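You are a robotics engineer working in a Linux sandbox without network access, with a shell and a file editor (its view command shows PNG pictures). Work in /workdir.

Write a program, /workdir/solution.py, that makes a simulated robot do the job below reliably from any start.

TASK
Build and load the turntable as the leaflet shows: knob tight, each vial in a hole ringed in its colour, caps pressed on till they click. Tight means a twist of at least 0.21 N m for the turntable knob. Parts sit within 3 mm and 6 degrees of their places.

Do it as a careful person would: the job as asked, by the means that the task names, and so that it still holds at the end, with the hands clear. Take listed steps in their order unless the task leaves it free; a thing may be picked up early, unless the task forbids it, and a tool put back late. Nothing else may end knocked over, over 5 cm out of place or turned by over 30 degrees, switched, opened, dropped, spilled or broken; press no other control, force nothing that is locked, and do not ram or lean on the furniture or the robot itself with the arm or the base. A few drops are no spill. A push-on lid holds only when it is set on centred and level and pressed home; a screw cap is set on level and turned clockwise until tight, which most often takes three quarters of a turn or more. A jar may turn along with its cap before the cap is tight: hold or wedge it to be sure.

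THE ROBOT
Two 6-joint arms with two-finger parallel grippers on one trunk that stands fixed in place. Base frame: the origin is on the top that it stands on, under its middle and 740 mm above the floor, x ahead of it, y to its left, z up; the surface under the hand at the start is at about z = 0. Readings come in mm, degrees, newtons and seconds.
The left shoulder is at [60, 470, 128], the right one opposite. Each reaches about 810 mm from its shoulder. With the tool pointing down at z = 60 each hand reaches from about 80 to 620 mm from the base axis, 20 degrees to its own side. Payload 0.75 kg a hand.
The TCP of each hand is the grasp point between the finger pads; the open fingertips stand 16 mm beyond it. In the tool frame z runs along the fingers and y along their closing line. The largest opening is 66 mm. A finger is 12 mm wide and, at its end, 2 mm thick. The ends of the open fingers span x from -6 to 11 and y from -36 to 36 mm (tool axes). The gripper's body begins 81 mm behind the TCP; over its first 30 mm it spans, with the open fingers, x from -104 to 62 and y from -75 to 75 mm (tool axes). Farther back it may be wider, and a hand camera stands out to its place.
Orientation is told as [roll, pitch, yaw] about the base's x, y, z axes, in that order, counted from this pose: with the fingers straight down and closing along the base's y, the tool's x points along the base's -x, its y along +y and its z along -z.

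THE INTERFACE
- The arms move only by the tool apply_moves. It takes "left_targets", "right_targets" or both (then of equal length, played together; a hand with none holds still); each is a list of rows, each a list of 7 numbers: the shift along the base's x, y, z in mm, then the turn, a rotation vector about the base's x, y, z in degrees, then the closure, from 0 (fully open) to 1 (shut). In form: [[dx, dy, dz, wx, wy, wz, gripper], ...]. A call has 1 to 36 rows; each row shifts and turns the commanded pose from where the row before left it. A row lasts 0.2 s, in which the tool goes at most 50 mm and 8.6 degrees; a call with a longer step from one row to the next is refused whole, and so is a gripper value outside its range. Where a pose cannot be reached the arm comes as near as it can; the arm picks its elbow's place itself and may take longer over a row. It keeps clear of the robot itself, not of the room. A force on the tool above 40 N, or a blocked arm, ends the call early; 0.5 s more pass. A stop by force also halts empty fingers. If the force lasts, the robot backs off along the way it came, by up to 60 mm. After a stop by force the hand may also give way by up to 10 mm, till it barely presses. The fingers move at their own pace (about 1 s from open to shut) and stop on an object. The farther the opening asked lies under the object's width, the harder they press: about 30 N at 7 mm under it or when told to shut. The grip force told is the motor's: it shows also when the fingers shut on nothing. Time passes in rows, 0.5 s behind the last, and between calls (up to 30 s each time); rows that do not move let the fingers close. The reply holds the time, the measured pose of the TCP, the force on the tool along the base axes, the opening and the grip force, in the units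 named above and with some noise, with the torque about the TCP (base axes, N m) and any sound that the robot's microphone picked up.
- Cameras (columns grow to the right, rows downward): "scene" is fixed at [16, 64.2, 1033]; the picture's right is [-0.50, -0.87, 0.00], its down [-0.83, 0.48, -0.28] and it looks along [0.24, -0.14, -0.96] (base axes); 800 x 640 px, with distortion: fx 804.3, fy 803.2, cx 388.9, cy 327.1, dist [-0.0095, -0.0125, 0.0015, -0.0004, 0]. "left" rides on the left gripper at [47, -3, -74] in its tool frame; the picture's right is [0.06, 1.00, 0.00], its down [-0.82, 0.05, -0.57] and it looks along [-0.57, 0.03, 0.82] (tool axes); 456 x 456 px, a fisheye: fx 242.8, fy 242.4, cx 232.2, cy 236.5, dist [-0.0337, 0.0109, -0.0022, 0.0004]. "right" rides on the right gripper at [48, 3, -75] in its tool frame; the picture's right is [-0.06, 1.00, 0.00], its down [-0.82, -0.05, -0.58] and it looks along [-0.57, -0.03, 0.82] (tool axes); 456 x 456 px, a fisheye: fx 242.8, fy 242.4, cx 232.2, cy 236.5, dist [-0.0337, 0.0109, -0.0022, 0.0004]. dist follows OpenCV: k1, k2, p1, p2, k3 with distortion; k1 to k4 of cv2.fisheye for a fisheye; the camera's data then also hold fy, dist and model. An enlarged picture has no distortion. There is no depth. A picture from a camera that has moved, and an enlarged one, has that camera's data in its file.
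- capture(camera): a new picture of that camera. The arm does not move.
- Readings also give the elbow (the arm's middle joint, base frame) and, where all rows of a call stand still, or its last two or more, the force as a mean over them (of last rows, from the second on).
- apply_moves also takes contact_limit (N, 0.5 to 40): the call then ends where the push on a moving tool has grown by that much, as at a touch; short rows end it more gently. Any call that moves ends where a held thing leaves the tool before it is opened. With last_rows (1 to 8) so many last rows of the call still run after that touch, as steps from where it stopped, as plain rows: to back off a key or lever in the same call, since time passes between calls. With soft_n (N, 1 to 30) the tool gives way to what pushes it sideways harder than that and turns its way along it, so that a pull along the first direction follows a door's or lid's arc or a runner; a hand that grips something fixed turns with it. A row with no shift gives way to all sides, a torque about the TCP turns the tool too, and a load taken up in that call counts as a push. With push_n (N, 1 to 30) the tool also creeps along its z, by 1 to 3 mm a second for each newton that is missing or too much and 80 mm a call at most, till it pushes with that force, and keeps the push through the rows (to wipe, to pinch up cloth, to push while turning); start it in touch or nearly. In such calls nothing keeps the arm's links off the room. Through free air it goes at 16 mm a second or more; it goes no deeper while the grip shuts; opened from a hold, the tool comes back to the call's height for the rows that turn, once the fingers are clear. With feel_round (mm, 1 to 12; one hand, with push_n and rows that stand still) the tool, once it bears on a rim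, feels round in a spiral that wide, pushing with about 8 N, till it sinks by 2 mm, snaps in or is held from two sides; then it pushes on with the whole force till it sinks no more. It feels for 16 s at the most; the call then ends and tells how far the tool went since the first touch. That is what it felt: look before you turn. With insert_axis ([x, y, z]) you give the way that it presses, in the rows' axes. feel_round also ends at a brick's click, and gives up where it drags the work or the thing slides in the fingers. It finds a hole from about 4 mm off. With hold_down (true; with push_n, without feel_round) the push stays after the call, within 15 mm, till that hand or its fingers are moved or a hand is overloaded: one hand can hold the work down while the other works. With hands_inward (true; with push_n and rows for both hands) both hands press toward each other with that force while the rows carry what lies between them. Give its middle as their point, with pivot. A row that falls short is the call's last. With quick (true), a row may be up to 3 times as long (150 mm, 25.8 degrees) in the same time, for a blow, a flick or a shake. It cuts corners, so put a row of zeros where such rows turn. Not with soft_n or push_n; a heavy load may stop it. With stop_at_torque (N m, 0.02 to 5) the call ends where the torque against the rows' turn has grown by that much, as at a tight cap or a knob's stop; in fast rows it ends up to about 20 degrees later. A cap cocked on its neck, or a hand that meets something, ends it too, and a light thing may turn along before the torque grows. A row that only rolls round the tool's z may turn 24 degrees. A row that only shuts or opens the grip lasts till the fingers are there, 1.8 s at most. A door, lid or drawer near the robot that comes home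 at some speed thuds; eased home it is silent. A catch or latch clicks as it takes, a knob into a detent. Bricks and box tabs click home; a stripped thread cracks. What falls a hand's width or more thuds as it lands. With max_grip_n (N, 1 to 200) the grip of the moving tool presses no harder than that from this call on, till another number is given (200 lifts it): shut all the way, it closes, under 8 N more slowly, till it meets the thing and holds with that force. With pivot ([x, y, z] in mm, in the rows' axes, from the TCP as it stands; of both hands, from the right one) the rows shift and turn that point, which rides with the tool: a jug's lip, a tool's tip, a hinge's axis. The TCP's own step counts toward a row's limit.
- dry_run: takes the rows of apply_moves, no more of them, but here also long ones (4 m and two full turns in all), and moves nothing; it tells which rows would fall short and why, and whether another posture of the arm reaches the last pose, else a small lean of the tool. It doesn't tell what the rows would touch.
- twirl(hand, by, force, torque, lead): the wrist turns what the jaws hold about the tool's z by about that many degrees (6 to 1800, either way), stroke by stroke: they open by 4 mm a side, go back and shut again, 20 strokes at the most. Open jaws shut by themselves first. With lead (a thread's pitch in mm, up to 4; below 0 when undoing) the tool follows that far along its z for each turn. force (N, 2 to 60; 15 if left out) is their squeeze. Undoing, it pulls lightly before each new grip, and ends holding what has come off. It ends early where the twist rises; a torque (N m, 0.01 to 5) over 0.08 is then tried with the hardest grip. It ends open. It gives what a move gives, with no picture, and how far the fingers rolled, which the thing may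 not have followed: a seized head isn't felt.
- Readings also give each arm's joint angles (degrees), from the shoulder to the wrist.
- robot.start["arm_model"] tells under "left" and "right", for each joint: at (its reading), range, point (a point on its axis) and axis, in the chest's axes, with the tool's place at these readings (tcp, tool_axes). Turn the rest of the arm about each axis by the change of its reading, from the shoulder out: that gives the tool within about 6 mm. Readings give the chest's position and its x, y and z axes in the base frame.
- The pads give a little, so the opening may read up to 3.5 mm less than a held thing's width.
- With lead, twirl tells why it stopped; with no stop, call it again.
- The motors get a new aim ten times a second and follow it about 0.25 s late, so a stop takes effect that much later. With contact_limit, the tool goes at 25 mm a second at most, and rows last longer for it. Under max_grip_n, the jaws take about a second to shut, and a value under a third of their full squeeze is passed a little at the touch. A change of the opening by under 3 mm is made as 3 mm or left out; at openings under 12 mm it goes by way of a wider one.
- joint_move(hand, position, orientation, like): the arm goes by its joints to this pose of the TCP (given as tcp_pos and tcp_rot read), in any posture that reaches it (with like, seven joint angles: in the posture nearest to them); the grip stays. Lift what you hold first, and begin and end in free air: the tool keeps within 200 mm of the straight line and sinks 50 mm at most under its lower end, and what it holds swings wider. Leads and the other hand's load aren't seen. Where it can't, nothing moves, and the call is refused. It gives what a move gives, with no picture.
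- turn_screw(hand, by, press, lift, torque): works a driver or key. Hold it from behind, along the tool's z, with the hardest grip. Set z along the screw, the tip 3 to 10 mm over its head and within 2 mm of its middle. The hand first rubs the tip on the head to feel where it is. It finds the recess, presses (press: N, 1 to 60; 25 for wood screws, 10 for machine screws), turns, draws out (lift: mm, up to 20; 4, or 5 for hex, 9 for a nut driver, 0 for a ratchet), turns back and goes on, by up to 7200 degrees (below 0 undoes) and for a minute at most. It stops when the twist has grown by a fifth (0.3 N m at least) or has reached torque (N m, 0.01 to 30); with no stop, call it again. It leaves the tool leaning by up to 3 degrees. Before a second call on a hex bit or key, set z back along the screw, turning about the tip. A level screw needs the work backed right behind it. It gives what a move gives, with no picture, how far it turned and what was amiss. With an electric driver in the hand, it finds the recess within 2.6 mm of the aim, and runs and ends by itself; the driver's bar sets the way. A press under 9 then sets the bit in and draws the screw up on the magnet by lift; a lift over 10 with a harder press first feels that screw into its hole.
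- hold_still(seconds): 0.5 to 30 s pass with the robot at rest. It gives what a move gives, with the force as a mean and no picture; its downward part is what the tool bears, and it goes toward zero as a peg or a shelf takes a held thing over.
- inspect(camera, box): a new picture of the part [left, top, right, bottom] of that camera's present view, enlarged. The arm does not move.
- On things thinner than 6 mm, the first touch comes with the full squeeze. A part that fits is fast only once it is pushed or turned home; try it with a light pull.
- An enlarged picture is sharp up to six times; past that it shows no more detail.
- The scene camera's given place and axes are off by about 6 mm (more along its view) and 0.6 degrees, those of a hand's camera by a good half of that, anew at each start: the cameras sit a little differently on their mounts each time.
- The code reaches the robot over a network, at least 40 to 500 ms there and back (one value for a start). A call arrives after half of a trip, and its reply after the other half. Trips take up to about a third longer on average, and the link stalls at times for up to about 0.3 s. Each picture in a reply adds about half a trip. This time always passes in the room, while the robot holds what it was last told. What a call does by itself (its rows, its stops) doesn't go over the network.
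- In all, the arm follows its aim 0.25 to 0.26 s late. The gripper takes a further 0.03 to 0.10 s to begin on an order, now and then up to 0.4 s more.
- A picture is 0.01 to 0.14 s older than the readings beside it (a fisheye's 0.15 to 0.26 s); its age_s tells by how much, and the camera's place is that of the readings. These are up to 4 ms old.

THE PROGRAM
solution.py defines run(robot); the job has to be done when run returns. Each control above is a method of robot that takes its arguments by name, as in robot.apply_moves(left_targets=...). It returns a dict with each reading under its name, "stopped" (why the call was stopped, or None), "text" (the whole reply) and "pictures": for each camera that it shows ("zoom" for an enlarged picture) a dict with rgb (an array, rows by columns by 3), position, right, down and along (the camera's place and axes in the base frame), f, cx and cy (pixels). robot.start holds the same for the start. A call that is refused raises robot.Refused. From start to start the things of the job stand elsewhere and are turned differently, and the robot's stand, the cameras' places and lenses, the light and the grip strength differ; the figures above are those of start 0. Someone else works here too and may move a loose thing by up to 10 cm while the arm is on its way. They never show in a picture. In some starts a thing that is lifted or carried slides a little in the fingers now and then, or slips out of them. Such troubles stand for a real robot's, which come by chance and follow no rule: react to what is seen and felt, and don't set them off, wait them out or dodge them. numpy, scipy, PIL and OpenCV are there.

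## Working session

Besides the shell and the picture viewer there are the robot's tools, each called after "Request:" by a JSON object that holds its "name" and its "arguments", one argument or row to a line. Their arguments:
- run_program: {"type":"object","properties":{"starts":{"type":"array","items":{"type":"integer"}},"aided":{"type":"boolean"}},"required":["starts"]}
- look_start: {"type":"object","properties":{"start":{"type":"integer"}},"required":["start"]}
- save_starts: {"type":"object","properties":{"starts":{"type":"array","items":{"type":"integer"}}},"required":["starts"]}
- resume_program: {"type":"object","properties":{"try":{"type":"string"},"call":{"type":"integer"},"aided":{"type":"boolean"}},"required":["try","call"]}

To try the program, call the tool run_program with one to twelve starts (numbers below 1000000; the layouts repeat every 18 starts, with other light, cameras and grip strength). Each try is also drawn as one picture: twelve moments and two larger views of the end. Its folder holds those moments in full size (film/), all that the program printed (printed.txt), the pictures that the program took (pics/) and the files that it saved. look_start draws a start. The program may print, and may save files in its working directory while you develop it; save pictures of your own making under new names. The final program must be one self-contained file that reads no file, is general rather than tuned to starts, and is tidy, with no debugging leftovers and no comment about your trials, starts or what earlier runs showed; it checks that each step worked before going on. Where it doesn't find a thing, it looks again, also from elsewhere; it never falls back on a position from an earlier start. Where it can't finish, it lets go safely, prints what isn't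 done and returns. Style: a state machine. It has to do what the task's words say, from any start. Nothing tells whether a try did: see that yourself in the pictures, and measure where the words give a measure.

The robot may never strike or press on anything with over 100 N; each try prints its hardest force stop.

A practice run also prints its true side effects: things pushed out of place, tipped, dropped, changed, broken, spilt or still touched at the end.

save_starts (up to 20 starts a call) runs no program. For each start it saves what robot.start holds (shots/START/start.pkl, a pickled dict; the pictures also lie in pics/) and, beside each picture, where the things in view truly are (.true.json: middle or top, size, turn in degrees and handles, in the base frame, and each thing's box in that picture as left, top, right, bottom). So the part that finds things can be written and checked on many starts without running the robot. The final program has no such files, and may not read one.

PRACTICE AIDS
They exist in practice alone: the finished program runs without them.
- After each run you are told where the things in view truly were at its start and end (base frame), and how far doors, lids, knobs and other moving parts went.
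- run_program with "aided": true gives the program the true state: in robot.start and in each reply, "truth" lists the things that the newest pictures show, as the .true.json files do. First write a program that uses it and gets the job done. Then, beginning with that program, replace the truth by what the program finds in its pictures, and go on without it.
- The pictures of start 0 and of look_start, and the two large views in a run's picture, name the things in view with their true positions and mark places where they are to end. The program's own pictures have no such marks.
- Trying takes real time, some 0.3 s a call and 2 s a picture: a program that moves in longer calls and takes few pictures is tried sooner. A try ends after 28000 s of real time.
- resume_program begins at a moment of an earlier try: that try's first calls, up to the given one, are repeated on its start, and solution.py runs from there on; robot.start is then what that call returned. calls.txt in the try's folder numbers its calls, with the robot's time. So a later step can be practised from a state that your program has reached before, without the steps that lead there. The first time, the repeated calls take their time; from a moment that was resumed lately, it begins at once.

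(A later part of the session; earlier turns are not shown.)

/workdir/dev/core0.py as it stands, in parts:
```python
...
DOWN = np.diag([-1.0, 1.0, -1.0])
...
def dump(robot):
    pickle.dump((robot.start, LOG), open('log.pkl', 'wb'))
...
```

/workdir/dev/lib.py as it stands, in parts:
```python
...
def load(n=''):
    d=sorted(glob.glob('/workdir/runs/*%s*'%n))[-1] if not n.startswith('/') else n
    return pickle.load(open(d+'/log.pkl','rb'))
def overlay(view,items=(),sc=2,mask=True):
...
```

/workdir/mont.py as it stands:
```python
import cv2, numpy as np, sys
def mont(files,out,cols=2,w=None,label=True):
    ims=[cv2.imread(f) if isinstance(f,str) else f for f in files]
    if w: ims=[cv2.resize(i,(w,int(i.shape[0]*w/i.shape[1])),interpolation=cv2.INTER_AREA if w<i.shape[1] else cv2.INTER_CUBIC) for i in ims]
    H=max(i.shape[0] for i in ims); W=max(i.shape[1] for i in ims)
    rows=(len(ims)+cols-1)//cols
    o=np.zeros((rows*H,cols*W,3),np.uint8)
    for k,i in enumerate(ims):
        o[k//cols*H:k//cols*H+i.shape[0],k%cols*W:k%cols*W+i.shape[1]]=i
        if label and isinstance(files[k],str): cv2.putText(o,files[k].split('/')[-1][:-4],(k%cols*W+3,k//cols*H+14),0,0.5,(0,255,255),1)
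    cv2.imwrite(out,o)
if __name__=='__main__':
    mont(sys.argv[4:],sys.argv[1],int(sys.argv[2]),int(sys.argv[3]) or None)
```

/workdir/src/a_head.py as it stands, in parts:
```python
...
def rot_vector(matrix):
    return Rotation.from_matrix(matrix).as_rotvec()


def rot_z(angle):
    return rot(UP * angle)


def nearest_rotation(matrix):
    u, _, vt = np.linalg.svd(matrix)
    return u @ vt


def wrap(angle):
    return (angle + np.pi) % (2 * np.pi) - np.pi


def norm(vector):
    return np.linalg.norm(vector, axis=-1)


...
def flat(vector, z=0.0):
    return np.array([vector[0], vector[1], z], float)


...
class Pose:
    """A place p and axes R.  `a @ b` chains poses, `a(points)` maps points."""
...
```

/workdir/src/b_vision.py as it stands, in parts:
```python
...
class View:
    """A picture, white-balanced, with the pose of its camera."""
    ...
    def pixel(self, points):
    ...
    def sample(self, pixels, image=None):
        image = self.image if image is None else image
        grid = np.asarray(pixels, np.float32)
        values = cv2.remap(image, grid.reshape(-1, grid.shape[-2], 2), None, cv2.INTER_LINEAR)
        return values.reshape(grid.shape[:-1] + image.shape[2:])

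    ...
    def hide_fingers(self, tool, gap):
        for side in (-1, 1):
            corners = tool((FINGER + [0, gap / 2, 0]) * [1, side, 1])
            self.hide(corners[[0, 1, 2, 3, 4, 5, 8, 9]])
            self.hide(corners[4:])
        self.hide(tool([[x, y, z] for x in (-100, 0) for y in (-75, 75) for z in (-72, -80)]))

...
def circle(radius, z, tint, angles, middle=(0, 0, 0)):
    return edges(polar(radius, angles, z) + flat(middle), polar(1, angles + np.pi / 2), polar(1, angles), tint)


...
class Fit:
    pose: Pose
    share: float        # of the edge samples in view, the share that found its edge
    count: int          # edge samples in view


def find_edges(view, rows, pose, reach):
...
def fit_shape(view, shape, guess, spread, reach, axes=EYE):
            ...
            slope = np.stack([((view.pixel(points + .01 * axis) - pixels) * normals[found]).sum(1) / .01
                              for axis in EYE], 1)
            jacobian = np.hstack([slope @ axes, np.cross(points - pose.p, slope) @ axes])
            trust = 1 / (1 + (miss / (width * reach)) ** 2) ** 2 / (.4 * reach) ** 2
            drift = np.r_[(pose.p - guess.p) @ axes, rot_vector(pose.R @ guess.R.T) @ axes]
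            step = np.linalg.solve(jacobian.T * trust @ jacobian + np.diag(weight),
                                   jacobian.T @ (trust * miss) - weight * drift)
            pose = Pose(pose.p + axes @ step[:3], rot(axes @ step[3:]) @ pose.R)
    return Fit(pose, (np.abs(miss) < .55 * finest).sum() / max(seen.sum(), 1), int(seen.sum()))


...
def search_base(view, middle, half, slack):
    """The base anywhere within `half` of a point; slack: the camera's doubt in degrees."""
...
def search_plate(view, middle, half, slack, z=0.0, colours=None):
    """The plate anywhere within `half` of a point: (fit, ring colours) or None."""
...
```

```bash
cd /workdir/dev && python3 - <<'EOF'
s=open('../src/b_vision.py').read()
s=s.replace('''    count: int          # edge samples in view
''','''    count: int          # edge samples in view
    firmness: np.ndarray = None     # inverse covariance of the pose's shifts and turns
''')
s=s.replace('''    return Fit(pose, (np.abs(miss) < .55 * finest).sum() / max(seen.sum(), 1), int(seen.sum()))''',
'''    share = (np.abs(miss) < .55 * finest).sum() / max(seen.sum(), 1)
    return Fit(pose, share, int(seen.sum()), jacobian.T * trust @ jacobian)''')
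open('../src/b_vision.py','w').write(s)
EOF
cat > ../src/c_chain.py <<'EOF'
# ---------------------------------------------------------------- the arms' geometry

JOINTS = [0, 1, 3, 4, 5, 6]             # the readings that belong to real joints


def turn_between(axis, source, target):
    """The angle about an axis that takes one vector round to another."""
    return np.arctan2(axis @ np.cross(source, target), source @ target - (axis @ source) * (axis @ target))


class Chain:
    """The nominal kinematics of one arm, which has a spherical wrist."""

    def __init__(self, start, side):
        model = start['arm_model'][side]
        chest = Pose(start['chest position'], nearest_rotation(np.transpose(start['chest axes'])))
        self.at = np.radians(model['at'])[JOINTS]
        self.low, self.high = np.radians(model['range'])[JOINTS].T
        self.points = chest(model['point'])[JOINTS]
        axes = np.array(model['axis'])[JOINTS] @ chest.R.T
        self.axes = axes / norm(axes)[:, None]
        self.home = chest @ Pose(model['tcp'], nearest_rotation(np.transpose(model['tool_axes'])))
        self.shoulder = self.points[1]

    def links(self, q):
        """The tool's pose, and each joint's axis and a point on it."""
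        moved, axes, points = Pose(), [], []
        for axis, point, angle in zip(self.axes, self.points, q - self.at):
            axes.append(moved.R @ axis)
            points.append(moved(point))
            turn = rot(axis * angle)
            moved = moved @ Pose(point - turn @ point, turn)
        return moved @ self.home, np.array(axes), np.array(points)

    def pose(self, q):
        return self.links(q)[0]

    def jacobian(self, q, point):
        _, axes, points = self.links(q)
        return np.hstack([np.cross(axes, point - points), axes]).T

    def joints(self, pose):
        """The joint angles for a tool pose, elbow up; they may lie outside the joints' ranges."""
        axes, moved = self.axes, pose @ self.home.inv
        upper, fore = self.points[2] - self.shoulder, self.points[4] - self.points[2]
        wrist = moved(self.points[4]) - self.shoulder
        change = np.zeros(6)
        change[0] = turn_between(axes[0], upper + fore, wrist)
        bend = (wrist @ wrist - upper @ upper - fore @ fore) / (2 * norm(upper) * norm(fore))
        change[2] = np.arccos(np.clip(bend, -1, 1)) - turn_between(axes[2], upper, fore)
        turned, elbow = rot(axes[0] * change[0]), rot(axes[2] * change[2])
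        change[1] = turn_between(axes[1], upper + elbow @ fore, turned.T @ wrist)
        rest = (turned @ rot(axes[1] * change[1]) @ elbow).T @ moved.R
        roll = rest @ axes[5]
        change[4] = np.arccos(np.clip(axes[3] @ roll, -1, 1)) - turn_between(axes[4], axes[3], axes[5])
        pitched = rot(axes[4] * change[4])
        change[3] = turn_between(axes[3], pitched @ axes[5], roll)
        change[5] = turn_between(axes[5], axes[4], (rot(axes[3] * change[3]) @ pitched).T @ rest @ axes[4])
        return wrap(self.at + change)
EOF
cat > t3.py <<'EOF'
from lib import *
out={}
for d in sorted(glob.glob('/workdir/runs/008*')):
    st,L=load(d); obs=[]
    K={h:Chain(st,h) for h in ('left','right')}
    M={h:K[h].pose(K[h].at).inv@View(st['pictures'][h]).told for h in K}
    e=[]
    for l in L:
        if l['tag']!='pic' or l['name']!='sweep': continue
        v=View(l['pic']); h=l['h']; q=K[h].joints(v.told@M[h].inv); P=K[h].pose(q)
        e.append(np.r_[(q-l['q'])/DEG,P.p-l['p']])
        v.hide_fingers(P,66)
        b=search_base(v,[300,0],250,5); p=search_plate(v,[300,150],250,5)
        for k,f in (('base',b),('plate',p and p[0])):
            if f: obs.append((h,q,k,v.told.inv@f.pose,f,v.told))
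    print(np.abs(e).max(0))
    out[d]=(K,M,obs,{t['name']:t for t in st['truth']})
pickle.dump(out,open('obs008.pkl','wb'))
EOF
python3 t3.py
cat > t4.py <<'EOF'
from lib import *
D=pickle.load(open('obs008.pkl','rb'))
def sag(K,q):
    P,ax,pt=K.links(q); return np.cross(ax,P([0,0,-120])-pt)[:,2]/np.array([400,400,300,100,100,100])
for d,(K,M,obs,T) in D.items():
  obs=[o for o in obs if o[4].count>110]
  for mode in (0,1):
    def res(x,raw=False):
        r=[]
        for h,q,k,rel,f,told in obs:
            a=x[:18] if h=='left' else x[18:36]; m=x[36:39] if k=='base' else x[39:42]
            P=K[h].pose(q+a[:6]*DEG+a[12:18]*DEG*sag(K[h],q)*mode)@Pose(M[h].p+a[6:9],rot(a[9:12]*DEG)@M[h].R)@rel
            e=np.r_[P.p-flat(m),rot_vector(P.R@rot_z(-m[2]*DEG))]
            C=np.linalg.inv(f.firmness)*4+np.diag([.2,.2,.2,.07*DEG,.07*DEG,.07*DEG])**2
            r.append(e/[1,1,1,DEG,DEG,DEG] if raw else np.linalg.solve(np.linalg.cholesky(C),e))
        if raw: return np.array(r)
        pr=np.tile(np.r_[[2.5]*6,[2.5]*3,[.3]*3,[1]*6],2)
        return np.r_[np.concatenate(r),x[:36]/pr]
    x0=np.zeros(42)
    for o in obs:
        x0[slice(36,39) if o[2]=='base' else slice(39,42)]=*o[4].pose.p[:2],o[4].pose.yaw/DEG
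    s=least_squares(res,x0); x=s.x; sd=np.sqrt(np.diag(np.linalg.inv(s.jac.T@s.jac)))
    print(d[-8:],mode,'cost %.0f n %d'%(2*s.cost,len(obs)*6),'B',x[36:39]-[*T['turntable base']['centre'][:2],T['turntable base']['yaw']-90],'P',x[39:42]-[*T['hole plate']['centre'][:2],T['hole plate']['yaw']-90])
    if mode==0: print('  L',x[:12],'\n  R',x[18:30])
    else: print('   sag',x[12:18],x[30:36])
    if d.endswith('t0') and mode==0: print(sd[:12],sd[18:30]); print(res(x,True).T)
EOF
python3 t4.py
```

```text
[ 0.89  0.41  0.60  0.07  0.28  0.86  3.78  1.95  0.38]
[ 0.46  0.74  1.24  0.11  0.52  0.45  1.77  3.88  0.62]
[ 0.79  0.35  0.33  0.11  0.25  0.82  3.53  1.31  0.55]
[ 0.70  0.38  0.40  0.09  0.17  0.67  3.65  1.60  0.52]
[ 0.63  0.38  0.79  0.12  0.40  0.65  3.49  1.70  0.51]
[ 0.52  0.36  0.60  0.09  0.36  0.51  2.68  1.36  0.62]
8_start0 0 cost 58 n 66 B [  8.97  -3.94 359.33] P [ 8.83 -2.90 -0.38]
  L [-1.04 -0.44  0.09  3.78 -2.43 -0.03  5.34  2.45 -6.24  0.23  0.26 -0.03] 
  R [-0.35 -0.39  0.42 -0.48 -2.50  0.75  1.42  2.29 -0.82 -0.22 -0.21 -0.02]
[ 0.17  0.19  0.18  0.13  0.17  0.31  0.71  0.75  0.80  0.15  0.14  0.30] [ 0.19  0.37  0.48  0.13  0.37  0.43  0.84  0.75  1.30  0.16  0.19  0.30]
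[[ 0.02  0.09 -0.17  0.02 -0.22  0.09 -0.03 -0.06 -0.02  0.36 -1.32]
 [-0.03  0.05 -0.04  0.02 -0.18 -0.05  0.32  0.26 -0.31 -0.59 -0.30]
 [ 0.06 -0.06  0.47  0.18  0.73  0.31  0.19  0.53 -1.31  0.15  1.05]
 [ 0.06 -0.26  0.42  0.00  0.00 -0.14 -0.07  0.42  0.36  0.36 -0.08]
 [ 0.23 -0.06  0.38 -0.30 -0.38  0.07 -0.60 -0.28 -0.44  0.17 -0.21]
 [-0.59  0.52 -0.47  0.20 -0.01 -0.05 -0.06 -0.03  0.02 -0.08  0.06]]
8_start0 1 cost 42 n 66 B [  9.60  -3.56 359.35] P [ 9.47 -2.77 -0.30]
   sag [-0.00  0.32  0.64 -0.85 -1.07  0.00] [-0.00  0.01  0.11  0.12 -0.23  0.00]
_start10 0 cost 31 n 66 B [   9.47    1.08  359.85] P [   8.18    0.65  359.96]
  L [-1.06  0.21 -0.37  2.70 -1.63  0.37 -0.74  1.84 -2.06 -0.17 -0.34 -0.03] 
  R [-0.35  0.50 -0.21  1.44 -2.29 -2.88 -4.03  2.35  4.08  0.01 -0.01 -0.07]
_start10 1 cost 27 n 66 B [   9.04    1.76  359.90] P [   7.82    1.66  360.00]
   sag [-0.00 -0.16  0.23 -0.21  0.02 -0.00] [ 0.00  0.27  0.44  0.39  0.43 -0.00]
_start13 0 cost 13 n 42 B [-9.16  9.60  0.81] P [  1.71  -1.33 358.65]
  L [ 0.05  0.17 -0.38  1.42 -0.22  0.97 -3.98  1.28 -1.04 -0.06  0.07 -0.03] 
  R [ 0.03 -0.40  0.32  4.24  0.14  2.76  1.19  3.60 -0.10 -0.13 -0.09 -0.00]
_start13 1 cost 13 n 42 B [-8.75 10.53  1.06] P [  1.43  -1.27 358.70]
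   sag [-0.00 -0.10  0.14 -0.28 -0.12  0.00] [-0.00  0.04  0.05  0.24 -0.30  0.00]
_start17 0 cost 41 n 72 B [-1.09  0.44 -0.20] P [-1.65  1.50 -0.18]
  L [-0.38  0.55 -0.35  0.36  1.23 -0.72 -1.93  0.72  4.26  0.25 -0.08  0.00] 
  R [ 0.04  0.38 -0.28  0.18  1.02 -1.47  5.66  0.96 -3.46  0.25 -0.01 -0.03]
_start17 1 cost 37 n 72 B [-1.26  0.15 -0.13] P [-1.90  1.26 -0.16]
   sag [ 0.00  0.17  0.50 -0.24  0.39 -0.00] [-0.00 -0.11  0.10 -0.28  0.24  0.00]
8_start2 0 cost 21 n 60 B [ 2.67 -3.06 -0.57] P [ 5.30 -2.80 -0.54]
  L [ 0.48 -0.13  0.44 -0.46 -2.72 -2.56 -3.14 -0.11  0.88  0.00 -0.17  0.04] 
  R [ 0.19 -0.16  0.29 -1.01 -1.50 -1.77  5.21  1.23  1.77  0.16  0.14 -0.04]
8_start2 1 cost 17 n 60 B [ 2.74 -3.69 -0.58] P [ 5.25 -3.33 -0.53]
   sag [ 0.00  0.52 -0.30 -0.10 -0.28 -0.00] [ 0.00 -0.17  0.22  0.23  0.49 -0.00]
8_start6 0 cost 26 n 54 B [-4.45  2.52 -0.03] P [-8.87  3.34  1.32]
  L [-1.06 -0.21  0.34  0.30  3.81 -1.85 -0.27 -2.05 -4.11 -0.20  0.09  0.05] 
  R [ 0.20  0.29 -0.83  2.38 -0.03 -1.83  1.54 -3.06 -0.65  0.36  0.04  0.01]
8_start6 1 cost 25 n 54 B [-5.07  2.14 -0.10] P [-9.12  2.91  1.24]
   sag [ 0.00  0.05 -0.07 -0.00 -0.35 -0.00] [-0.00 -0.32  0.07  0.00  0.01 -0.00]
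```

```bash
cd /workdir/dev && python3 - <<'EOF'
from lib import *
st,L=load('008_start0')
K={h:Chain(st,h) for h in ('left','right')}
for h in K:
    T=Pose(st[h+'_tcp_pos'],Rotation.from_euler('xyz',st[h+'_tcp_rot'],degrees=True).as_matrix()@DOWN)
    m=T.inv@View(st['pictures'][h]).told; print(h,m.p,rot_vector(m.R)/DEG,'home',(T.inv@K[h].home).p,rot_vector((T.inv@K[h].home).R)/DEG)
for l in L:
    if l['tag']!='pic' or l['name']!='sweep': continue
    h=l['h']; T=Pose(l['p'],l['R']); q=K[h].joints(T); E=T.inv@K[h].pose(q); m=T.inv@View(l['pic']).told
    print(h,E.p,rot_vector(E.R)/DEG,m.p,rot_vector(m.R)/DEG,(q-l['q'])/DEG)
EOF
```

```text
left [ 47.34  -1.96 -75.23] [-28.07 -26.44  83.60] home [ 0.01  0.50 -0.29] [ 0.02  0.04 -0.00]
right [ 49.78   1.84 -75.11] [-26.91 -28.55  90.21] home [-0.00  0.00  0.10] [ 0.00 -0.02  0.01]
right [ 0.01 -0.00  0.00] [-0.00 -0.00  0.00] [ 49.86   1.86 -75.60] [-26.89 -28.50  90.17] [ 0.00 -0.00  0.00  0.00 -0.00  0.00]
right [-0.03  0.06  0.00] [ 0.00 -0.00 -0.00] [ 49.56   4.44 -75.21] [-26.86 -28.61  90.15] [ 0.01  0.00 -0.01  0.00  0.00  0.01]
right [-0.04 -0.05 -0.02] [-0.00  0.00  0.00] [ 48.13   0.70 -75.18] [-26.85 -28.50  90.17] [-0.00 -0.01  0.02  0.00 -0.00  0.00]
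right [-0.01  0.04  0.01] [-0.00 -0.00  0.00] [ 50.32   2.73 -74.63] [-26.88 -28.60  90.13] [ 0.00  0.01 -0.01  0.00  0.00  0.01]
right [ 0.00  0.02  0.00] [-0.00 -0.00  0.00] [ 49.66   1.94 -75.63] [-26.90 -28.47  90.21] [ 0.00  0.00 -0.00  0.00  0.00  0.00]
right [-0.01  0.04 -0.00] [-0.00 -0.00  0.00] [ 49.96   2.06 -75.37] [-26.91 -28.49  90.22] [ 0.00  0.00 -0.00  0.00  0.00  0.00]
right [-0.01  0.01 -0.00] [-0.00 -0.00  0.00] [ 50.05   1.83 -75.23] [-26.92 -28.55  90.21] [ 0.00  0.00 -0.00  0.00 -0.00  0.00]
right [-0.01 -0.02  0.00] [-0.00 -0.00  0.00] [ 49.75   2.24 -75.43] [-26.88 -28.59  90.20] [-0.00 -0.00  0.00 -0.00 -0.00 -0.00]
right [-0.06  0.05 -0.00] [ 0.00 -0.00 -0.00] [ 47.56   4.89 -75.54] [-26.83 -28.47  90.19] [ 0.02 -0.00  0.00  0.00  0.00  0.02]
left [ 0.00  0.01  0.00] [ 0.00 -0.00 -0.00] [ 47.38  -1.87 -75.01] [-28.04 -26.46  83.59] [-0.00 -0.00  0.00 -0.00 -0.00 -0.00]
left [ 0.04  0.06 -0.00] [-0.00 -0.00  0.00] [ 48.00  -2.69 -74.89] [-28.12 -26.44  83.59] [-0.01 -0.00  0.00 -0.00 -0.00 -0.01]
left [ 0.03 -0.04  0.00] [ 0.00  0.00 -0.00] [ 46.55  -2.60 -74.83] [-28.07 -26.42  83.59] [ 0.00  0.01 -0.01  0.00  0.00  0.00]
left [ 0.01  0.04 -0.00] [ 0.00 -0.00 -0.00] [ 48.04  -2.22 -74.91] [-28.12 -26.51  83.58] [-0.00 -0.00  0.01 -0.00 -0.00 -0.00]
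left [-0.00  0.01 -0.00] [ 0.00 -0.00 -0.00] [ 47.47  -2.30 -75.05] [-28.11 -26.43  83.61] [-0.00 -0.00  0.00 -0.00 -0.00 -0.00]
left [ 0.01 -0.01 -0.00] [ 0.00 -0.00 -0.00] [ 47.41  -2.28 -74.60] [-28.12 -26.41  83.60] [ 0.00  0.00 -0.00  0.00  0.00  0.00]
left [ 0.06  0.06 -0.00] [-0.00 -0.00  0.00] [ 48.16  -3.21 -75.14] [-28.08 -26.41  83.57] [-0.02  0.00 -0.00 -0.00 -0.00 -0.02]
```

```bash
cd /workdir/dev && python3 - <<'EOF'
from lib import *
for d in sorted(glob.glob('/workdir/runs/008*')):
  st,L=load(d)
  K={h:Chain(st,h) for h in ('left','right')}
  for h in K:
    A=[];b=[];c=[];qr=None
    for l in L:
        if l['h']!=h: continue
        if l['tag']=='still': qr=l['qr']
        if l['tag']!='pic' or l['name']!='sweep': continue
        A.append(np.hstack([l['R'],EYE])); b.append(View(l['pic']).told.p-l['p']); c.append(K[h].pose(qr).p-l['p'])
    A=np.vstack(A)
    x=np.linalg.lstsq(A,np.concatenate(b),rcond=None)[0]; y=np.linalg.lstsq(A,np.concatenate(c),rcond=None)[0]
    print(d[-7:],h[0],'cam',x,'rms %.2f'%np.std(A@x-np.concatenate(b)),' fk',y,'rms %.2f'%np.std(A@y-np.concatenate(c)))
EOF
```

```text
_start0 l cam [ 47.48  -2.91 -73.93   0.13   0.68   1.05] rms 0.13  fk [-0.08 -0.07  0.04  0.01  0.23 -0.06] rms 0.15
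_start0 r cam [ 47.98   2.89 -74.26  -1.85  -0.96   1.17] rms 0.15  fk [-0.04 -0.01 -0.02  0.17  0.07  0.13] rms 0.22
start10 l cam [ 47.99  -3.00 -73.84  -0.65  -0.01   1.92] rms 0.15  fk [-0.03 -0.13  1.15  0.05  0.21  1.29] rms 0.19
start10 r cam [ 48.03   2.72 -74.24   1.18  -1.65   1.24] rms 0.10  fk [ 0.11 -0.27 -0.26 -0.02  0.34 -0.14] rms 0.18
start13 l cam [ 47.86  -2.86 -74.56  -0.17  -0.63   0.99] rms 0.16  fk [-0.03 -0.02  0.37  0.03  0.01  0.57] rms 0.21
start13 r cam [ 47.99   2.88 -74.78   1.75   0.80   0.45] rms 0.10  fk [-0.15 -0.00 -0.06  0.13  0.09 -0.03] rms 0.22
start17 l cam [ 48.01  -2.97 -75.20   0.05  -0.52   0.44] rms 0.11  fk [-0.05  0.07 -0.27 -0.07  0.05 -0.11] rms 0.19
start17 r cam [ 47.81   2.93 -74.78   1.66   1.20   0.61] rms 0.14  fk [ 0.02  0.01 -0.76  0.19  0.16 -0.50] rms 0.23
_start2 l cam [ 48.01  -2.85 -74.82  -0.01   0.59   0.86] rms 0.13  fk [ 0.07  0.01  0.06 -0.02  0.13  0.20] rms 0.20
_start2 r cam [ 48.00   2.88 -74.87  -1.33  -1.56   0.57] rms 0.12  fk [-0.01  0.07 -0.56 -0.00 -0.09 -0.44] rms 0.26
_start6 l cam [ 47.98  -2.76 -74.47  -0.03   0.37   1.01] rms 0.08  fk [-0.06  0.27  0.16  0.16 -0.27 -0.11] rms 0.25
_start6 r cam [ 48.00   2.81 -74.85  -1.17  -1.04   0.23] rms 0.11  fk [ 0.28  0.08  0.65  0.33  0.06  0.49] rms 0.23
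```

```bash
cd /workdir/dev && python3 - <<'EOF'
from lib import *
ims=[]
for h in ('left','right'):
  for d in sorted(glob.glob('/workdir/runs/008*')):
    st,L=load(d)
    m=[rot_vector(l['R'].T@View(l['pic']).told.R)/DEG for l in L if l['tag']=='pic' and l['h']==h and l['name']=='sweep']
    l=[l for l in L if l['tag']=='pic' and l['h']==h and l['name']=='fingers'][0]
    p=st['pictures'][h]
    print(d[-7:],h[0],np.mean(m,0),np.std(m,0),p['f'],p['fy'],p['cx'],p['cy'])
    v=View(l['pic']); T=Pose(l['p'],l['R'])
    v.camera=Pose(T([48,3 if h=='right' else -3,-75]),v.told.R)
    im=overlay(v,[],1,False)
    for s in (-1,1):
        for P in ([7,33,16],[-3,33,16],[7,35,16],[0,33,0]):
            u=v.pixel(T(np.array(P)*[1,s,1])); cv2.circle(im,(int(u[0]*16),int(u[1]*16)),32,(0,0,255),-1,cv2.LINE_AA,4)
    ims.append(im[130:330])
mont(ims,'../v/a.png',3)
EOF
```

```text
_start0 l [-28.09 -26.44  83.59] [ 0.03  0.04  0.01] 242.8 242.4 232.2 236.5
start10 l [-28.09 -26.46  83.57] [ 0.03  0.05  0.05] 242.8 242.4 232.2 236.5
start13 l [-28.09 -26.37  83.67] [ 0.05  0.07  0.05] 242.8 242.4 232.2 236.5
start17 l [-28.11 -26.46  83.55] [ 0.04  0.06  0.03] 242.8 242.4 232.2 236.5
_start2 l [-28.04 -26.43  83.58] [ 0.03  0.05  0.03] 242.8 242.4 232.2 236.5
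_start6 l [-28.10 -26.37  83.63] [ 0.08  0.03  0.03] 242.8 242.4 232.2 236.5
_start0 r [-26.88 -28.53  90.18] [ 0.03  0.05  0.03] 242.8 242.4 232.2 236.5
start10 r [-26.87 -28.52  90.14] [ 0.04  0.05  0.03] 242.8 242.4 232.2 236.5
start13 r [-26.91 -28.51  90.22] [ 0.06  0.08  0.04] 242.8 242.4 232.2 236.5
start17 r [-26.88 -28.53  90.15] [ 0.04  0.05  0.02] 242.8 242.4 232.2 236.5
_start2 r [-26.83 -28.50  90.15] [ 0.05  0.04  0.05] 242.8 242.4 232.2 236.5
_start6 r [-26.92 -28.46  90.22] [ 0.04  0.06  0.03] 242.8 242.4 232.2 236.5
```

View /workdir/v/a.png

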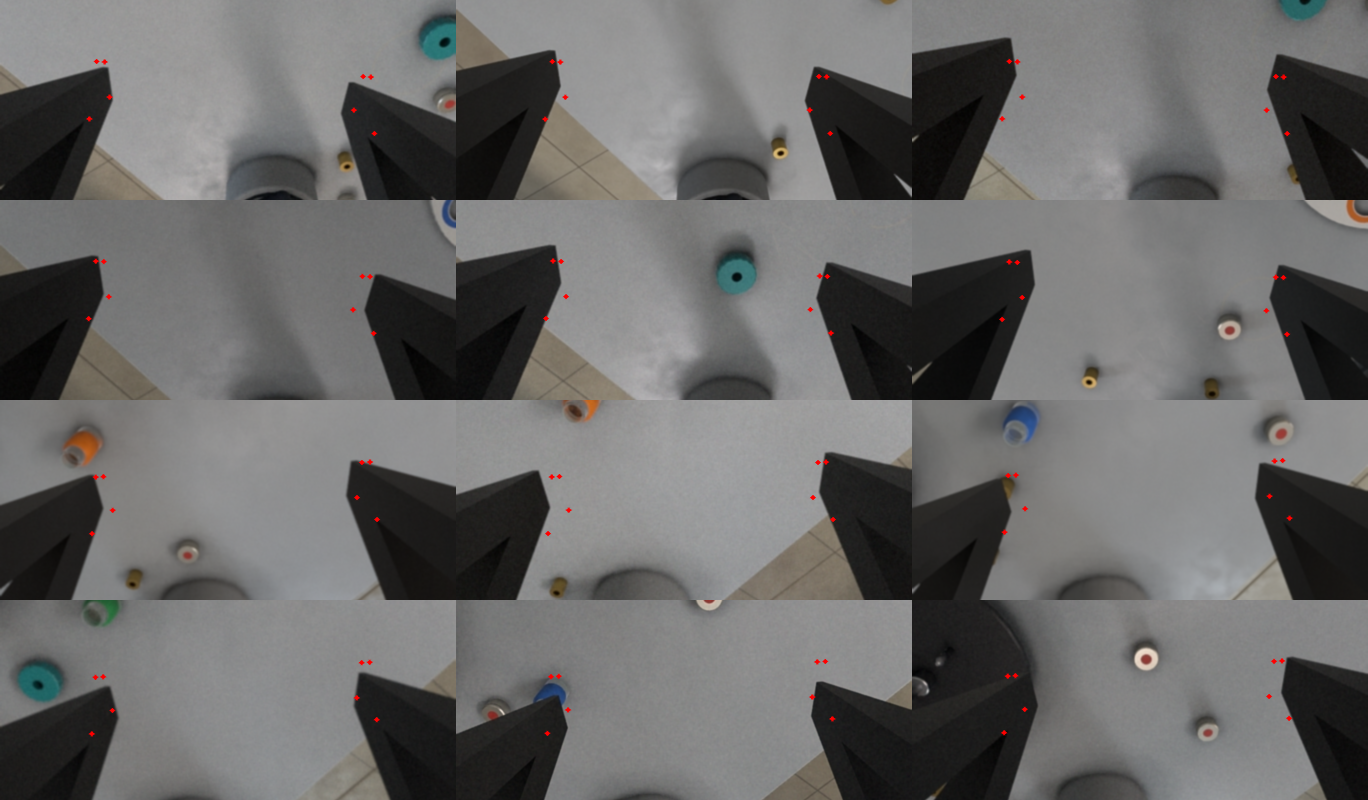

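```bash
cd /workdir/dev && cat > t3.py <<'EOF'
from lib import *
out={}
for d in sorted(glob.glob('/workdir/runs/008*')):
    st,L=load(d); obs=[]
    K={h:Chain(st,h) for h in ('left','right')}
    M={h:Pose([48,3 if h=='right' else -3,-75],(K[h].pose(K[h].at).inv@View(st['pictures'][h]).told).R) for h in K}
    for l in L:
        if l['tag']!='pic' or l['name']!='sweep': continue
        v=View(l['pic']); h=l['h']; P=Pose(l['p'],v.told.R@M[h].R.T); q=K[h].joints(P); v.camera=P@M[h]
        v.hide_fingers(P,66)
        b=search_base(v,[300,0],250,5); p=search_plate(v,[300,150],250,5)
        for k,f in (('base',b),('plate',p and p[0])):
            if f: obs.append((h,q,k,v.camera.inv@f.pose,f,v.camera))
    out[d]=(K,M,obs,{t['name']:t for t in st['truth']})
pickle.dump(out,open('obs008.pkl','wb'))
EOF
python3 t3.py; python3 t4.py
```

```text
8_start0 0 cost 55 n 66 B [ 11.91  -2.77 359.34] P [10.45 -1.76 -0.07]
  L [-1.32 -0.56  0.12  3.69 -2.43  0.00  4.11  2.55 -5.52  0.23  0.40 -0.03] 
  R [-0.48 -0.41  0.36 -0.42 -2.53  0.67  1.40  2.26 -0.38 -0.22 -0.22 -0.02]
[ 0.17  0.19  0.18  0.13  0.17  0.31  0.71  0.75  0.80  0.15  0.14  0.30] [ 0.18  0.37  0.48  0.13  0.37  0.43  0.84  0.75  1.32  0.16  0.19  0.30]
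[[ 0.13  0.10 -0.19 -0.07 -0.20  0.10 -0.11 -0.08 -0.03  0.38 -1.16]
 [-0.04 -0.06 -0.00  0.14 -0.35  0.01  0.36  0.26 -0.26 -0.48 -0.26]
 [-0.22 -0.09  0.51  0.05  0.61  0.35  0.17  0.44 -1.22  0.14  1.05]
 [ 0.19 -0.05  0.52  0.06  0.03 -0.03 -0.19  0.47  0.41  0.35 -0.13]
 [ 0.17 -0.12  0.39 -0.31 -0.34  0.03 -0.59 -0.29 -0.45  0.21 -0.21]
 [ 0.50 -0.86 -0.54  0.15 -0.01 -0.07 -0.06 -0.03  0.36 -0.05  0.05]]
8_start0 1 cost 41 n 66 B [ 12.31  -2.95 359.24] P [11.12 -2.20 -0.06]
   sag [-0.00  0.43  0.37 -0.66 -0.97  0.00] [ 0.00  0.11  0.10  0.03 -0.00  0.00]
_start10 0 cost 37 n 66 B [   9.08    1.77  359.80] P [   8.37    1.17  359.93]
  L [-1.08 -0.01 -0.32  2.70 -1.49  0.34 -0.52  2.11 -0.98 -0.10 -0.41 -0.03] 
  R [-0.52  0.45 -0.28  1.44 -2.17 -2.93 -4.01  2.32  4.49  0.02 -0.03 -0.07]
_start10 1 cost 31 n 66 B [   8.10    3.04  359.90] P [   7.40    3.05  359.97]
   sag [ 0.00 -0.44  0.35  0.22  0.11  0.00] [ 0.00  0.23  0.32  0.53  0.62 -0.00]
_start13 0 cost 17 n 42 B [-11.69   9.27   0.96] P [ -0.64  -0.15 358.79]
  L [ 0.01 -0.22  0.04  1.58 -0.20  1.05 -3.13  1.20 -0.66 -0.10 -0.07 -0.03] 
  R [-0.00 -0.27  0.08  4.47  0.34  2.77  1.13  3.29 -0.03 -0.11 -0.14  0.00]
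_start13 1 cost 15 n 42 B [-11.32   9.08   0.93] P [ -1.30  -0.06 358.86]
   sag [ 0.00 -0.30 -0.04 -0.07 -0.27 -0.00] [ 0.00 -0.15  0.27  0.46  0.05  0.00]
_start17 0 cost 39 n 72 B [-2.33 -0.55 -0.42] P [-2.45  0.45 -0.42]
  L [-0.24  0.44 -0.27  0.38  1.03 -0.84 -1.80  0.34  3.96  0.23 -0.01  0.01] 
  R [-0.05  0.44 -0.49  0.23  1.13 -1.45  5.54  1.25 -3.26  0.28 -0.01 -0.03]
_start17 1 cost 35 n 72 B [-2.30 -0.69 -0.41] P [-2.43  0.30 -0.40]
   sag [ 0.00  0.29  0.48  0.04  0.51 -0.00] [ 0.00 -0.04  0.07  0.05  0.17 -0.00]
8_start2 0 cost 22 n 60 B [ 4.92 -2.13 -0.58] P [ 5.72 -1.81 -0.20]
  L [ 0.29 -0.21  0.47 -0.53 -2.63 -2.42 -3.21  0.35  0.62  0.05 -0.19  0.03] 
  R [ 0.07 -0.12  0.17 -1.04 -1.38 -1.87  5.12  1.44  1.53  0.21  0.15 -0.04]
8_start2 1 cost 17 n 60 B [ 5.16 -2.87 -0.62] P [ 5.88 -2.48 -0.19]
   sag [-0.00  0.46 -0.43  0.04 -0.34 -0.00] [-0.00 -0.24  0.19  0.28  0.35 -0.00]
8_start6 0 cost 28 n 54 B [-3.27  2.29  0.27] P [-8.21  3.26  1.47]
  L [-1.13 -0.20  0.34  0.27  3.80 -1.79 -0.25 -1.68 -4.58 -0.16  0.08  0.05] 
  R [ 0.28  0.20 -0.79  2.24  0.10 -1.93  1.47 -3.71 -0.53  0.33  0.02  0.02]
8_start6 1 cost 26 n 54 B [-4.15  1.71  0.15] P [-8.54  2.61  1.35]
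   sag [-0.00  0.10 -0.09  0.02 -0.37 -0.00] [-0.00 -0.46  0.04  0.00  0.01  0.00]
```

```bash
cd /workdir/dev && python3 - <<'EOF'
from lib import *
SH={'L':np.array([60,470]),'R':np.array([60,-470])}
for s in range(18):
    T={}
    for f in glob.glob('/workdir/shots/%d/pics/*.true.json'%s):
        j=json.load(open(f)); j=j if isinstance(j,list) else j.get('things',j)
        for t in j: T[(t['name'],tuple(t.get('centre',t.get('top'))))]=t
    o=[]
    def d(p): return '%d/%d'%(norm(p[:2]-SH['L']),norm(p[:2]-SH['R']))
    g=lambda n:[np.array(k[1]) for k in T if n in k[0]]
    y=lambda n:[T[k]['yaw'] for k in T if n in k[0]][0]
    small=[np.array(k[1]) for k in T if any(n in k[0] for n in ('spacer','vial','cap','knob'))]
    print(s,'B',d(g('base')[0]),'P',d(g('plate')[0]),'dyaw %d'%(wrap((y('base')-y('plate'))*DEG)/DEG),'K',*map(d,g('knob')),'S',*map(d,g('spacer')),'| V/C Rmax',int(max(norm(p[:2]-SH['R']) for p in g('vial')+g('cap'))),'Rmin',int(min(norm(p[:2]-SH['R']) for p in g('vial')+g('cap'))),'pole',sorted(int(norm(p[:2])) for p in small)[:2])
EOF
```

```text
0 B 565/541 P 394/742 dyaw 90 K 421/567 S 286/713 353/643 473/467 | V/C Rmax 438 Rmin 161 pole [89, 90]
1 B 580/521 P 433/762 dyaw 2 K 348/672 S 289/902 378/578 290/651 | V/C Rmax 651 Rmin 149 pole [124, 180]
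2 B 562/519 P 342/788 dyaw 24 K 338/605 S 648/358 438/525 232/749 | V/C Rmax 620 Rmin 140 pole [169, 171]
3 B 540/498 P 381/753 dyaw -95 K 189/754 S 331/670 349/602 425/606 | V/C Rmax 626 Rmin 292 pole [115, 128]
4 B 621/466 P 480/656 dyaw 9 K 288/715 S 515/425 686/268 400/542 | V/C Rmax 591 Rmin 178 pole [90, 117]
5 B 602/496 P 405/790 dyaw 179 K 435/541 S 196/821 556/674 291/747 | V/C Rmax 601 Rmin 210 pole [190, 199]
6 B 549/435 P 359/698 dyaw 9 K 240/862 S 335/625 402/538 412/549 | V/C Rmax 588 Rmin 129 pole [87, 149]
7 B 586/446 P 354/784 dyaw -95 K 245/713 S 565/390 576/584 445/547 | V/C Rmax 536 Rmin 127 pole [91, 170]
8 B 594/511 P 308/768 dyaw -77 K 385/565 S 752/331 525/623 507/672 | V/C Rmax 684 Rmin 160 pole [141, 158]
9 B 547/517 P 374/774 dyaw 15 K 376/628 S 413/532 363/585 525/422 | V/C Rmax 694 Rmin 222 pole [128, 128]
10 B 671/442 P 487/688 dyaw 0 K 474/536 S 385/608 443/497 437/595 | V/C Rmax 610 Rmin 195 pole [87, 221]
11 B 550/482 P 413/729 dyaw 66 K 432/515 S 523/419 605/573 168/775 | V/C Rmax 604 Rmin 186 pole [108, 129]
12 B 550/559 P 400/769 dyaw -48 K 315/667 S 415/571 760/345 252/688 | V/C Rmax 514 Rmin 235 pole [171, 199]
13 B 547/497 P 248/786 dyaw 101 K 354/630 S 494/457 598/595 571/385 | V/C Rmax 606 Rmin 149 pole [136, 175]
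14 B 487/552 P 258/786 dyaw 162 K 415/535 S 332/614 340/657 500/673 | V/C Rmax 722 Rmin 259 pole [144, 181]
15 B 685/397 P 504/595 dyaw -160 K 629/340 S 589/351 421/531 262/684 | V/C Rmax 526 Rmin 157 pole [129, 148]
16 B 628/436 P 387/752 dyaw -38 K 411/558 S 717/474 361/579 584/641 | V/C Rmax 654 Rmin 232 pole [134, 179]
17 B 667/429 P 426/639 dyaw 9 K 568/415 S 534/420 666/594 489/482 | V/C Rmax 522 Rmin 129 pole [156, 184]
```

```bash
cd /workdir && ls runs/007_start10/film | head -20; python3 mont.py v/a.png 2 700 runs/007_start10/film/$(ls runs/007_start10/film | sed -n 6p) runs/005_start14/film/$(ls runs/005_start14/film | sed -n 3p)
```

```text
00_0s.png
01_7s.png
02_12s.png
03_18s.png
04_25s.png
05_30s.png
06_30s.png
07_35s.png
08_43s.png
09_49s.png
10_55s.png
11_57s.png
```

View /workdir/v/a.png

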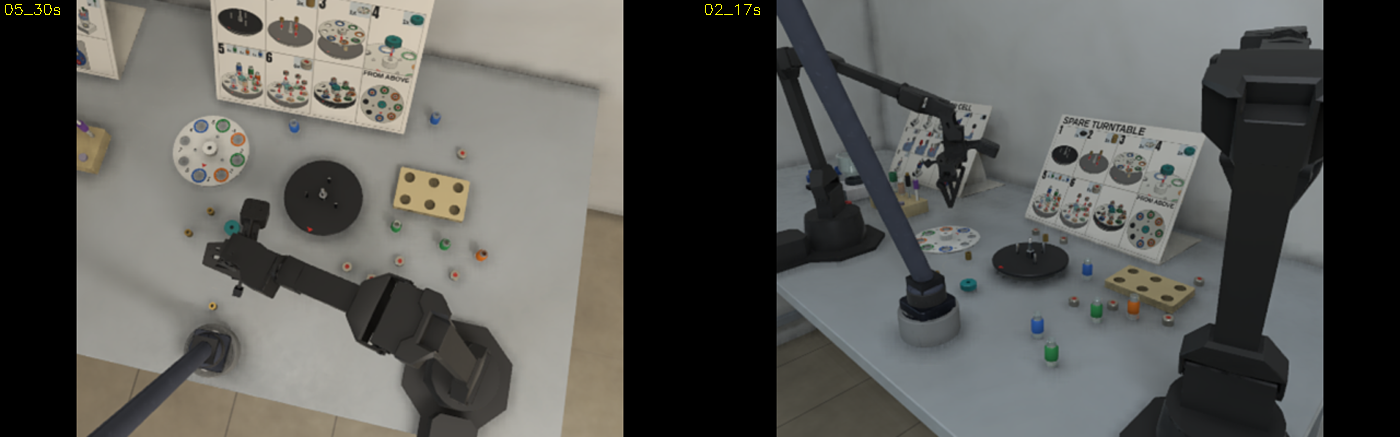

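```bash
cd /workdir/dev && python3 - <<'EOF'
from lib import *
rows=[]
for d in sorted(glob.glob('/workdir/runs/00[4-8]*')):
    st,L=load(d)
    for h in ('left','right'):
        prev=None; last=np.zeros(6); K=Chain(st,h)
        for l in L:
            if l['h']!=h or l['tag']=='pic': continue
            if l['stopped']: prev=None; last[:]=0; continue
            if prev is not None:
                dq=l['qc']-prev; m=np.abs(dq)>1e-4; last[m]=dq[m]
            prev=l['qc']
            if abs(l['F'][2])<4: rows.append((d[-11:],h,l['tag'],last.copy()/DEG,(l['qc']-l['q'])/DEG,l['q']/DEG,norm((l['p']-K.shoulder)[:2])))
for d in sorted(set(r[0] for r in rows)):
  for h in ('left','right'):
    R=[r for r in rows if r[0]==d and r[1]==h]
    if len(R)<8: continue
    s=''
    for j in range(6):
        a=[r[4][j] for r in R if r[3][j]>2]; b=[r[4][j] for r in R if r[3][j]<-2]
        s+=' | %5.2f(%.2f) %5.2f(%.2f)'%(np.mean(a or [9]),np.std(a or [0]),np.mean(b or [9]),np.std(b or [0]))
    print(d,h[0],len(R),s)
EOF
```

```text
/008_start0 l 18  |  0.07(0.04) -0.04(0.02) | -0.26(0.06) -1.25(0.52) |  0.01(0.12) -0.83(0.18) |  0.22(0.03) -0.07(0.03) |  0.24(0.05) -0.38(0.10) |  0.17(0.06) -0.07(0.08)
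/008_start0 r 20  |  0.07(0.06) -0.05(0.10) | -0.22(0.06) -1.21(0.43) | -0.06(0.17) -0.87(0.08) |  0.33(0.05) -0.07(0.05) |  0.21(0.10) -0.14(0.15) |  0.24(0.03) -0.23(0.11)
/008_start2 l 18  |  0.21(0.05) -0.17(0.10) | -0.24(0.06) -1.31(0.40) | -0.02(0.14) -0.87(0.17) |  0.12(0.08) -0.28(0.17) |  0.22(0.17) -0.15(0.13) |  0.23(0.22) -0.23(0.10)
/008_start2 r 20  |  0.05(0.11) -0.04(0.06) | -0.29(0.18) -1.05(0.58) |  0.07(0.33) -0.83(0.18) |  0.28(0.07) -0.24(0.11) |  0.29(0.17) -0.38(0.34) |  0.10(0.13) -0.25(0.13)
/008_start6 l 18  |  0.15(0.09) -0.19(0.07) | -0.41(0.02) -1.17(0.46) | -0.03(0.09) -0.78(0.05) |  0.25(0.05) -0.21(0.05) |  0.19(0.02) -0.19(0.17) |  0.20(0.12) -0.14(0.19)
/008_start6 r 20  |  0.09(0.08) -0.13(0.14) | -0.25(0.20) -1.08(0.44) | -0.09(0.09) -0.87(0.10) |  0.21(0.01) -0.22(0.16) |  0.13(0.11) -0.11(0.04) |  0.21(0.08) -0.16(0.09)
004_start10 r 98  | -0.33(0.09) -0.18(0.22) |  0.46(0.29) -0.49(0.65) |  0.18(0.17) -0.86(0.15) |  0.93(0.05)  0.43(0.17) |  0.05(0.16) -0.39(0.17) | -0.29(0.23) -0.53(0.17)
005_start14 l 36  |  0.20(0.51) -0.08(0.32) |  1.29(0.22)  0.19(0.46) |  0.30(0.41) -1.05(0.36) | -0.21(0.08) -0.10(0.02) |  0.14(0.27) -0.55(0.23) | -0.41(0.47)  0.19(0.46)
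006_start10 r 306  |  9.00(0.00)  9.00(0.00) |  9.00(0.00)  9.00(0.00) |  0.28(0.20) -0.83(0.28) |  9.00(0.00)  9.00(0.00) |  0.18(0.14) -0.46(0.12) |  9.00(0.00)  9.00(0.00)
007_start10 r 21  | -0.01(0.03)  0.28(0.04) |  0.66(1.21)  1.15(0.00) |  1.28(1.14) -0.94(0.00) |  9.00(0.00)  9.00(0.00) |  9.00(0.00) -2.15(1.97) |  0.25(0.00)  0.60(0.78)
008_start10 l 18  |  0.20(0.13) -0.05(0.11) | -0.20(0.10) -1.24(0.49) |  0.02(0.10) -0.88(0.18) |  0.36(0.04) -0.30(0.14) |  0.26(0.17) -0.24(0.08) |  0.26(0.17)  0.04(0.06)
008_start10 r 20  |  0.12(0.09) -0.02(0.09) | -0.30(0.19) -1.00(0.47) | -0.09(0.13) -0.82(0.09) |  0.26(0.05) -0.12(0.06) |  0.08(0.10) -0.13(0.17) |  0.16(0.06) -0.15(0.04)
008_start13 l 18  |  0.11(0.07) -0.07(0.18) | -0.13(0.04) -1.17(0.43) |  0.03(0.10) -1.08(0.14) |  0.11(0.00) -0.07(0.09) |  0.44(0.11) -0.19(0.15) |  0.24(0.09) -0.40(0.10)
008_start13 r 20  |  0.09(0.07) -0.03(0.05) | -0.37(0.32) -1.17(0.54) | -0.04(0.13) -0.73(0.35) |  0.17(0.01) -0.13(0.06) |  0.11(0.16) -0.21(0.07) |  0.21(0.13) -0.25(0.14)
008_start17 l 18  |  0.15(0.05) -0.19(0.11) | -0.28(0.11) -1.22(0.46) | -0.03(0.10) -0.97(0.18) |  0.23(0.09) -0.13(0.04) |  0.24(0.13) -0.13(0.13) |  0.16(0.10) -0.13(0.17)
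008_start17 r 20  |  0.15(0.05) -0.12(0.17) | -0.45(0.28) -1.25(0.52) |  0.09(0.16) -0.62(0.35) |  0.27(0.01) -0.18(0.08) | -0.13(0.16) -0.29(0.18) |  0.31(0.10) -0.20(0.13)
```

```bash
cd /workdir/dev && cat > t5.py <<'EOF'
from lib import *
D=pickle.load(open('obs008.pkl','rb'))
ims=[]; acc=[]; MM={}
for d,(K,M,obs,T) in D.items():
    obs=[o for o in obs if o[4].count>110]
    def res(x):
        r=[]
        for h,q,k,rel,f,told in obs:
            a=x[:12] if h=='left' else x[12:24]; m=x[24:27] if k=='base' else x[27:30]
            P=K[h].pose(q+a[:6]*DEG)@Pose(M[h].p+a[6:9],rot(a[9:12]*DEG)@M[h].R)@rel
            e=np.r_[P.p-flat(m),rot_vector(P.R@rot_z(-m[2]*DEG))]
            C=np.linalg.inv(f.firmness)*4+np.diag([.3,.3,.4,.15*DEG,.15*DEG,.15*DEG])**2
            r.append(np.linalg.solve(np.linalg.cholesky(C),e))
        return np.r_[np.concatenate(r),x[:24]/np.tile(np.r_[[.4]*3,[2.5]*3,[3]*3,[.3]*3],2)]
    x0=np.zeros(30)
    for o in obs: x0[slice(24,27) if o[2]=='base' else slice(27,30)]=*o[4].pose.p[:2],o[4].pose.yaw/DEG
    x=least_squares(res,x0).x
    print(d[-7:],x[24:26]-T['turntable base']['centre'][:2],x[27:29]-T['hole plate']['centre'][:2])
    st,L=load(d)
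    for h,a in (('left',x[:12]),('right',x[12:24])):
        mount=Pose(M[h].p+a[6:9],rot(a[9:12]*DEG)@M[h].R); MM[d,h]=mount
        l=[l for l in L if l['tag']=='pic' and l['h']==h and l['name']=='fingers'][0]
        raw=[l for l in L if l['tag']=='pic' and l['h']==h and l['name']=='sweep'][-1]
        v=View(l['pic']); v.camera=mount@Pose(R=View(raw['pic']).told.R.T@v.told.R)
        P=np.stack(np.broadcast_arrays(np.arange(15,-25,-.1)[:,None],np.arange(-50,50,.1)[None],16.),-1)
        im=v.sample(v.pixel(P)).mean(2); acc.append(im/np.median(im[:50]))
pickle.dump(MM,open('mount008.pkl','wb'))
A=np.array(acc); m=np.clip((A<.55).mean(0)*255,0,255).astype(np.uint8); m=cv2.cvtColor(m,cv2.COLOR_GRAY2BGR)
for k in range(0,1000,50): cv2.line(m,(k,0),(k,400),(0,90,0) if k!=500 else (0,0,255))
for k in range(0,400,50): cv2.line(m,(0,k),(1000,k),(0,90,0) if k!=150 else (0,0,255))
cv2.imwrite('../v/a.png',m)
EOF
python3 t5.py
```

```text
_start0 [ 9.59 -3.26] [ 9.13 -2.48]
start10 [ 8.77  1.46] [ 7.93  0.87]
start13 [-11.41   9.33] [-0.32 -0.52]
start17 [-2.37 -0.38] [-2.85  0.57]
_start2 [ 5.69 -2.21] [ 6.37 -2.13]
_start6 [-3.97  1.04] [-8.55  2.28]
```

View /workdir/v/a.png

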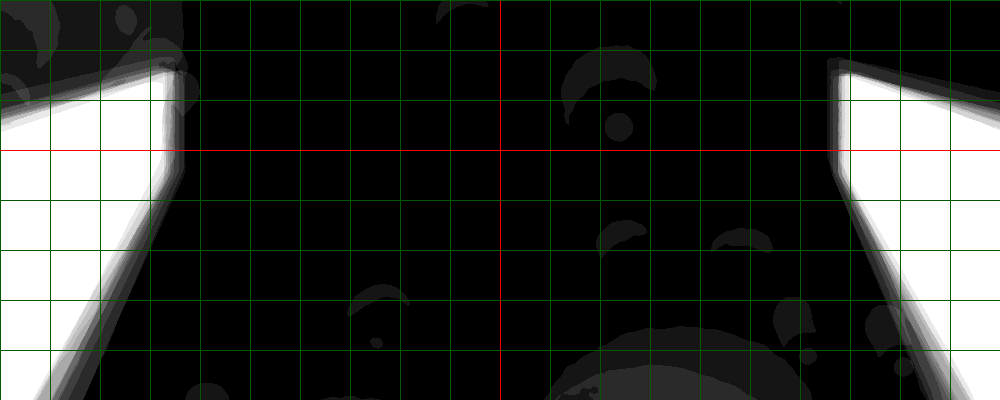

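```bash
cd /workdir && ls runs/007_start10/pics/*.png | tr '\n' ' '; python3 mont.py v/a.png 3 456 $(ls runs/007_start10/pics/*.png | sed -n '4,9p')
```

```text
runs/007_start10/pics/000_left.png runs/007_start10/pics/000_right.png runs/007_start10/pics/000_scene.png runs/007_start10/pics/009_zoom.png runs/007_start10/pics/013_zoom.png runs/007_start10/pics/016_zoom.png runs/007_start10/pics/017_zoom.png 
```

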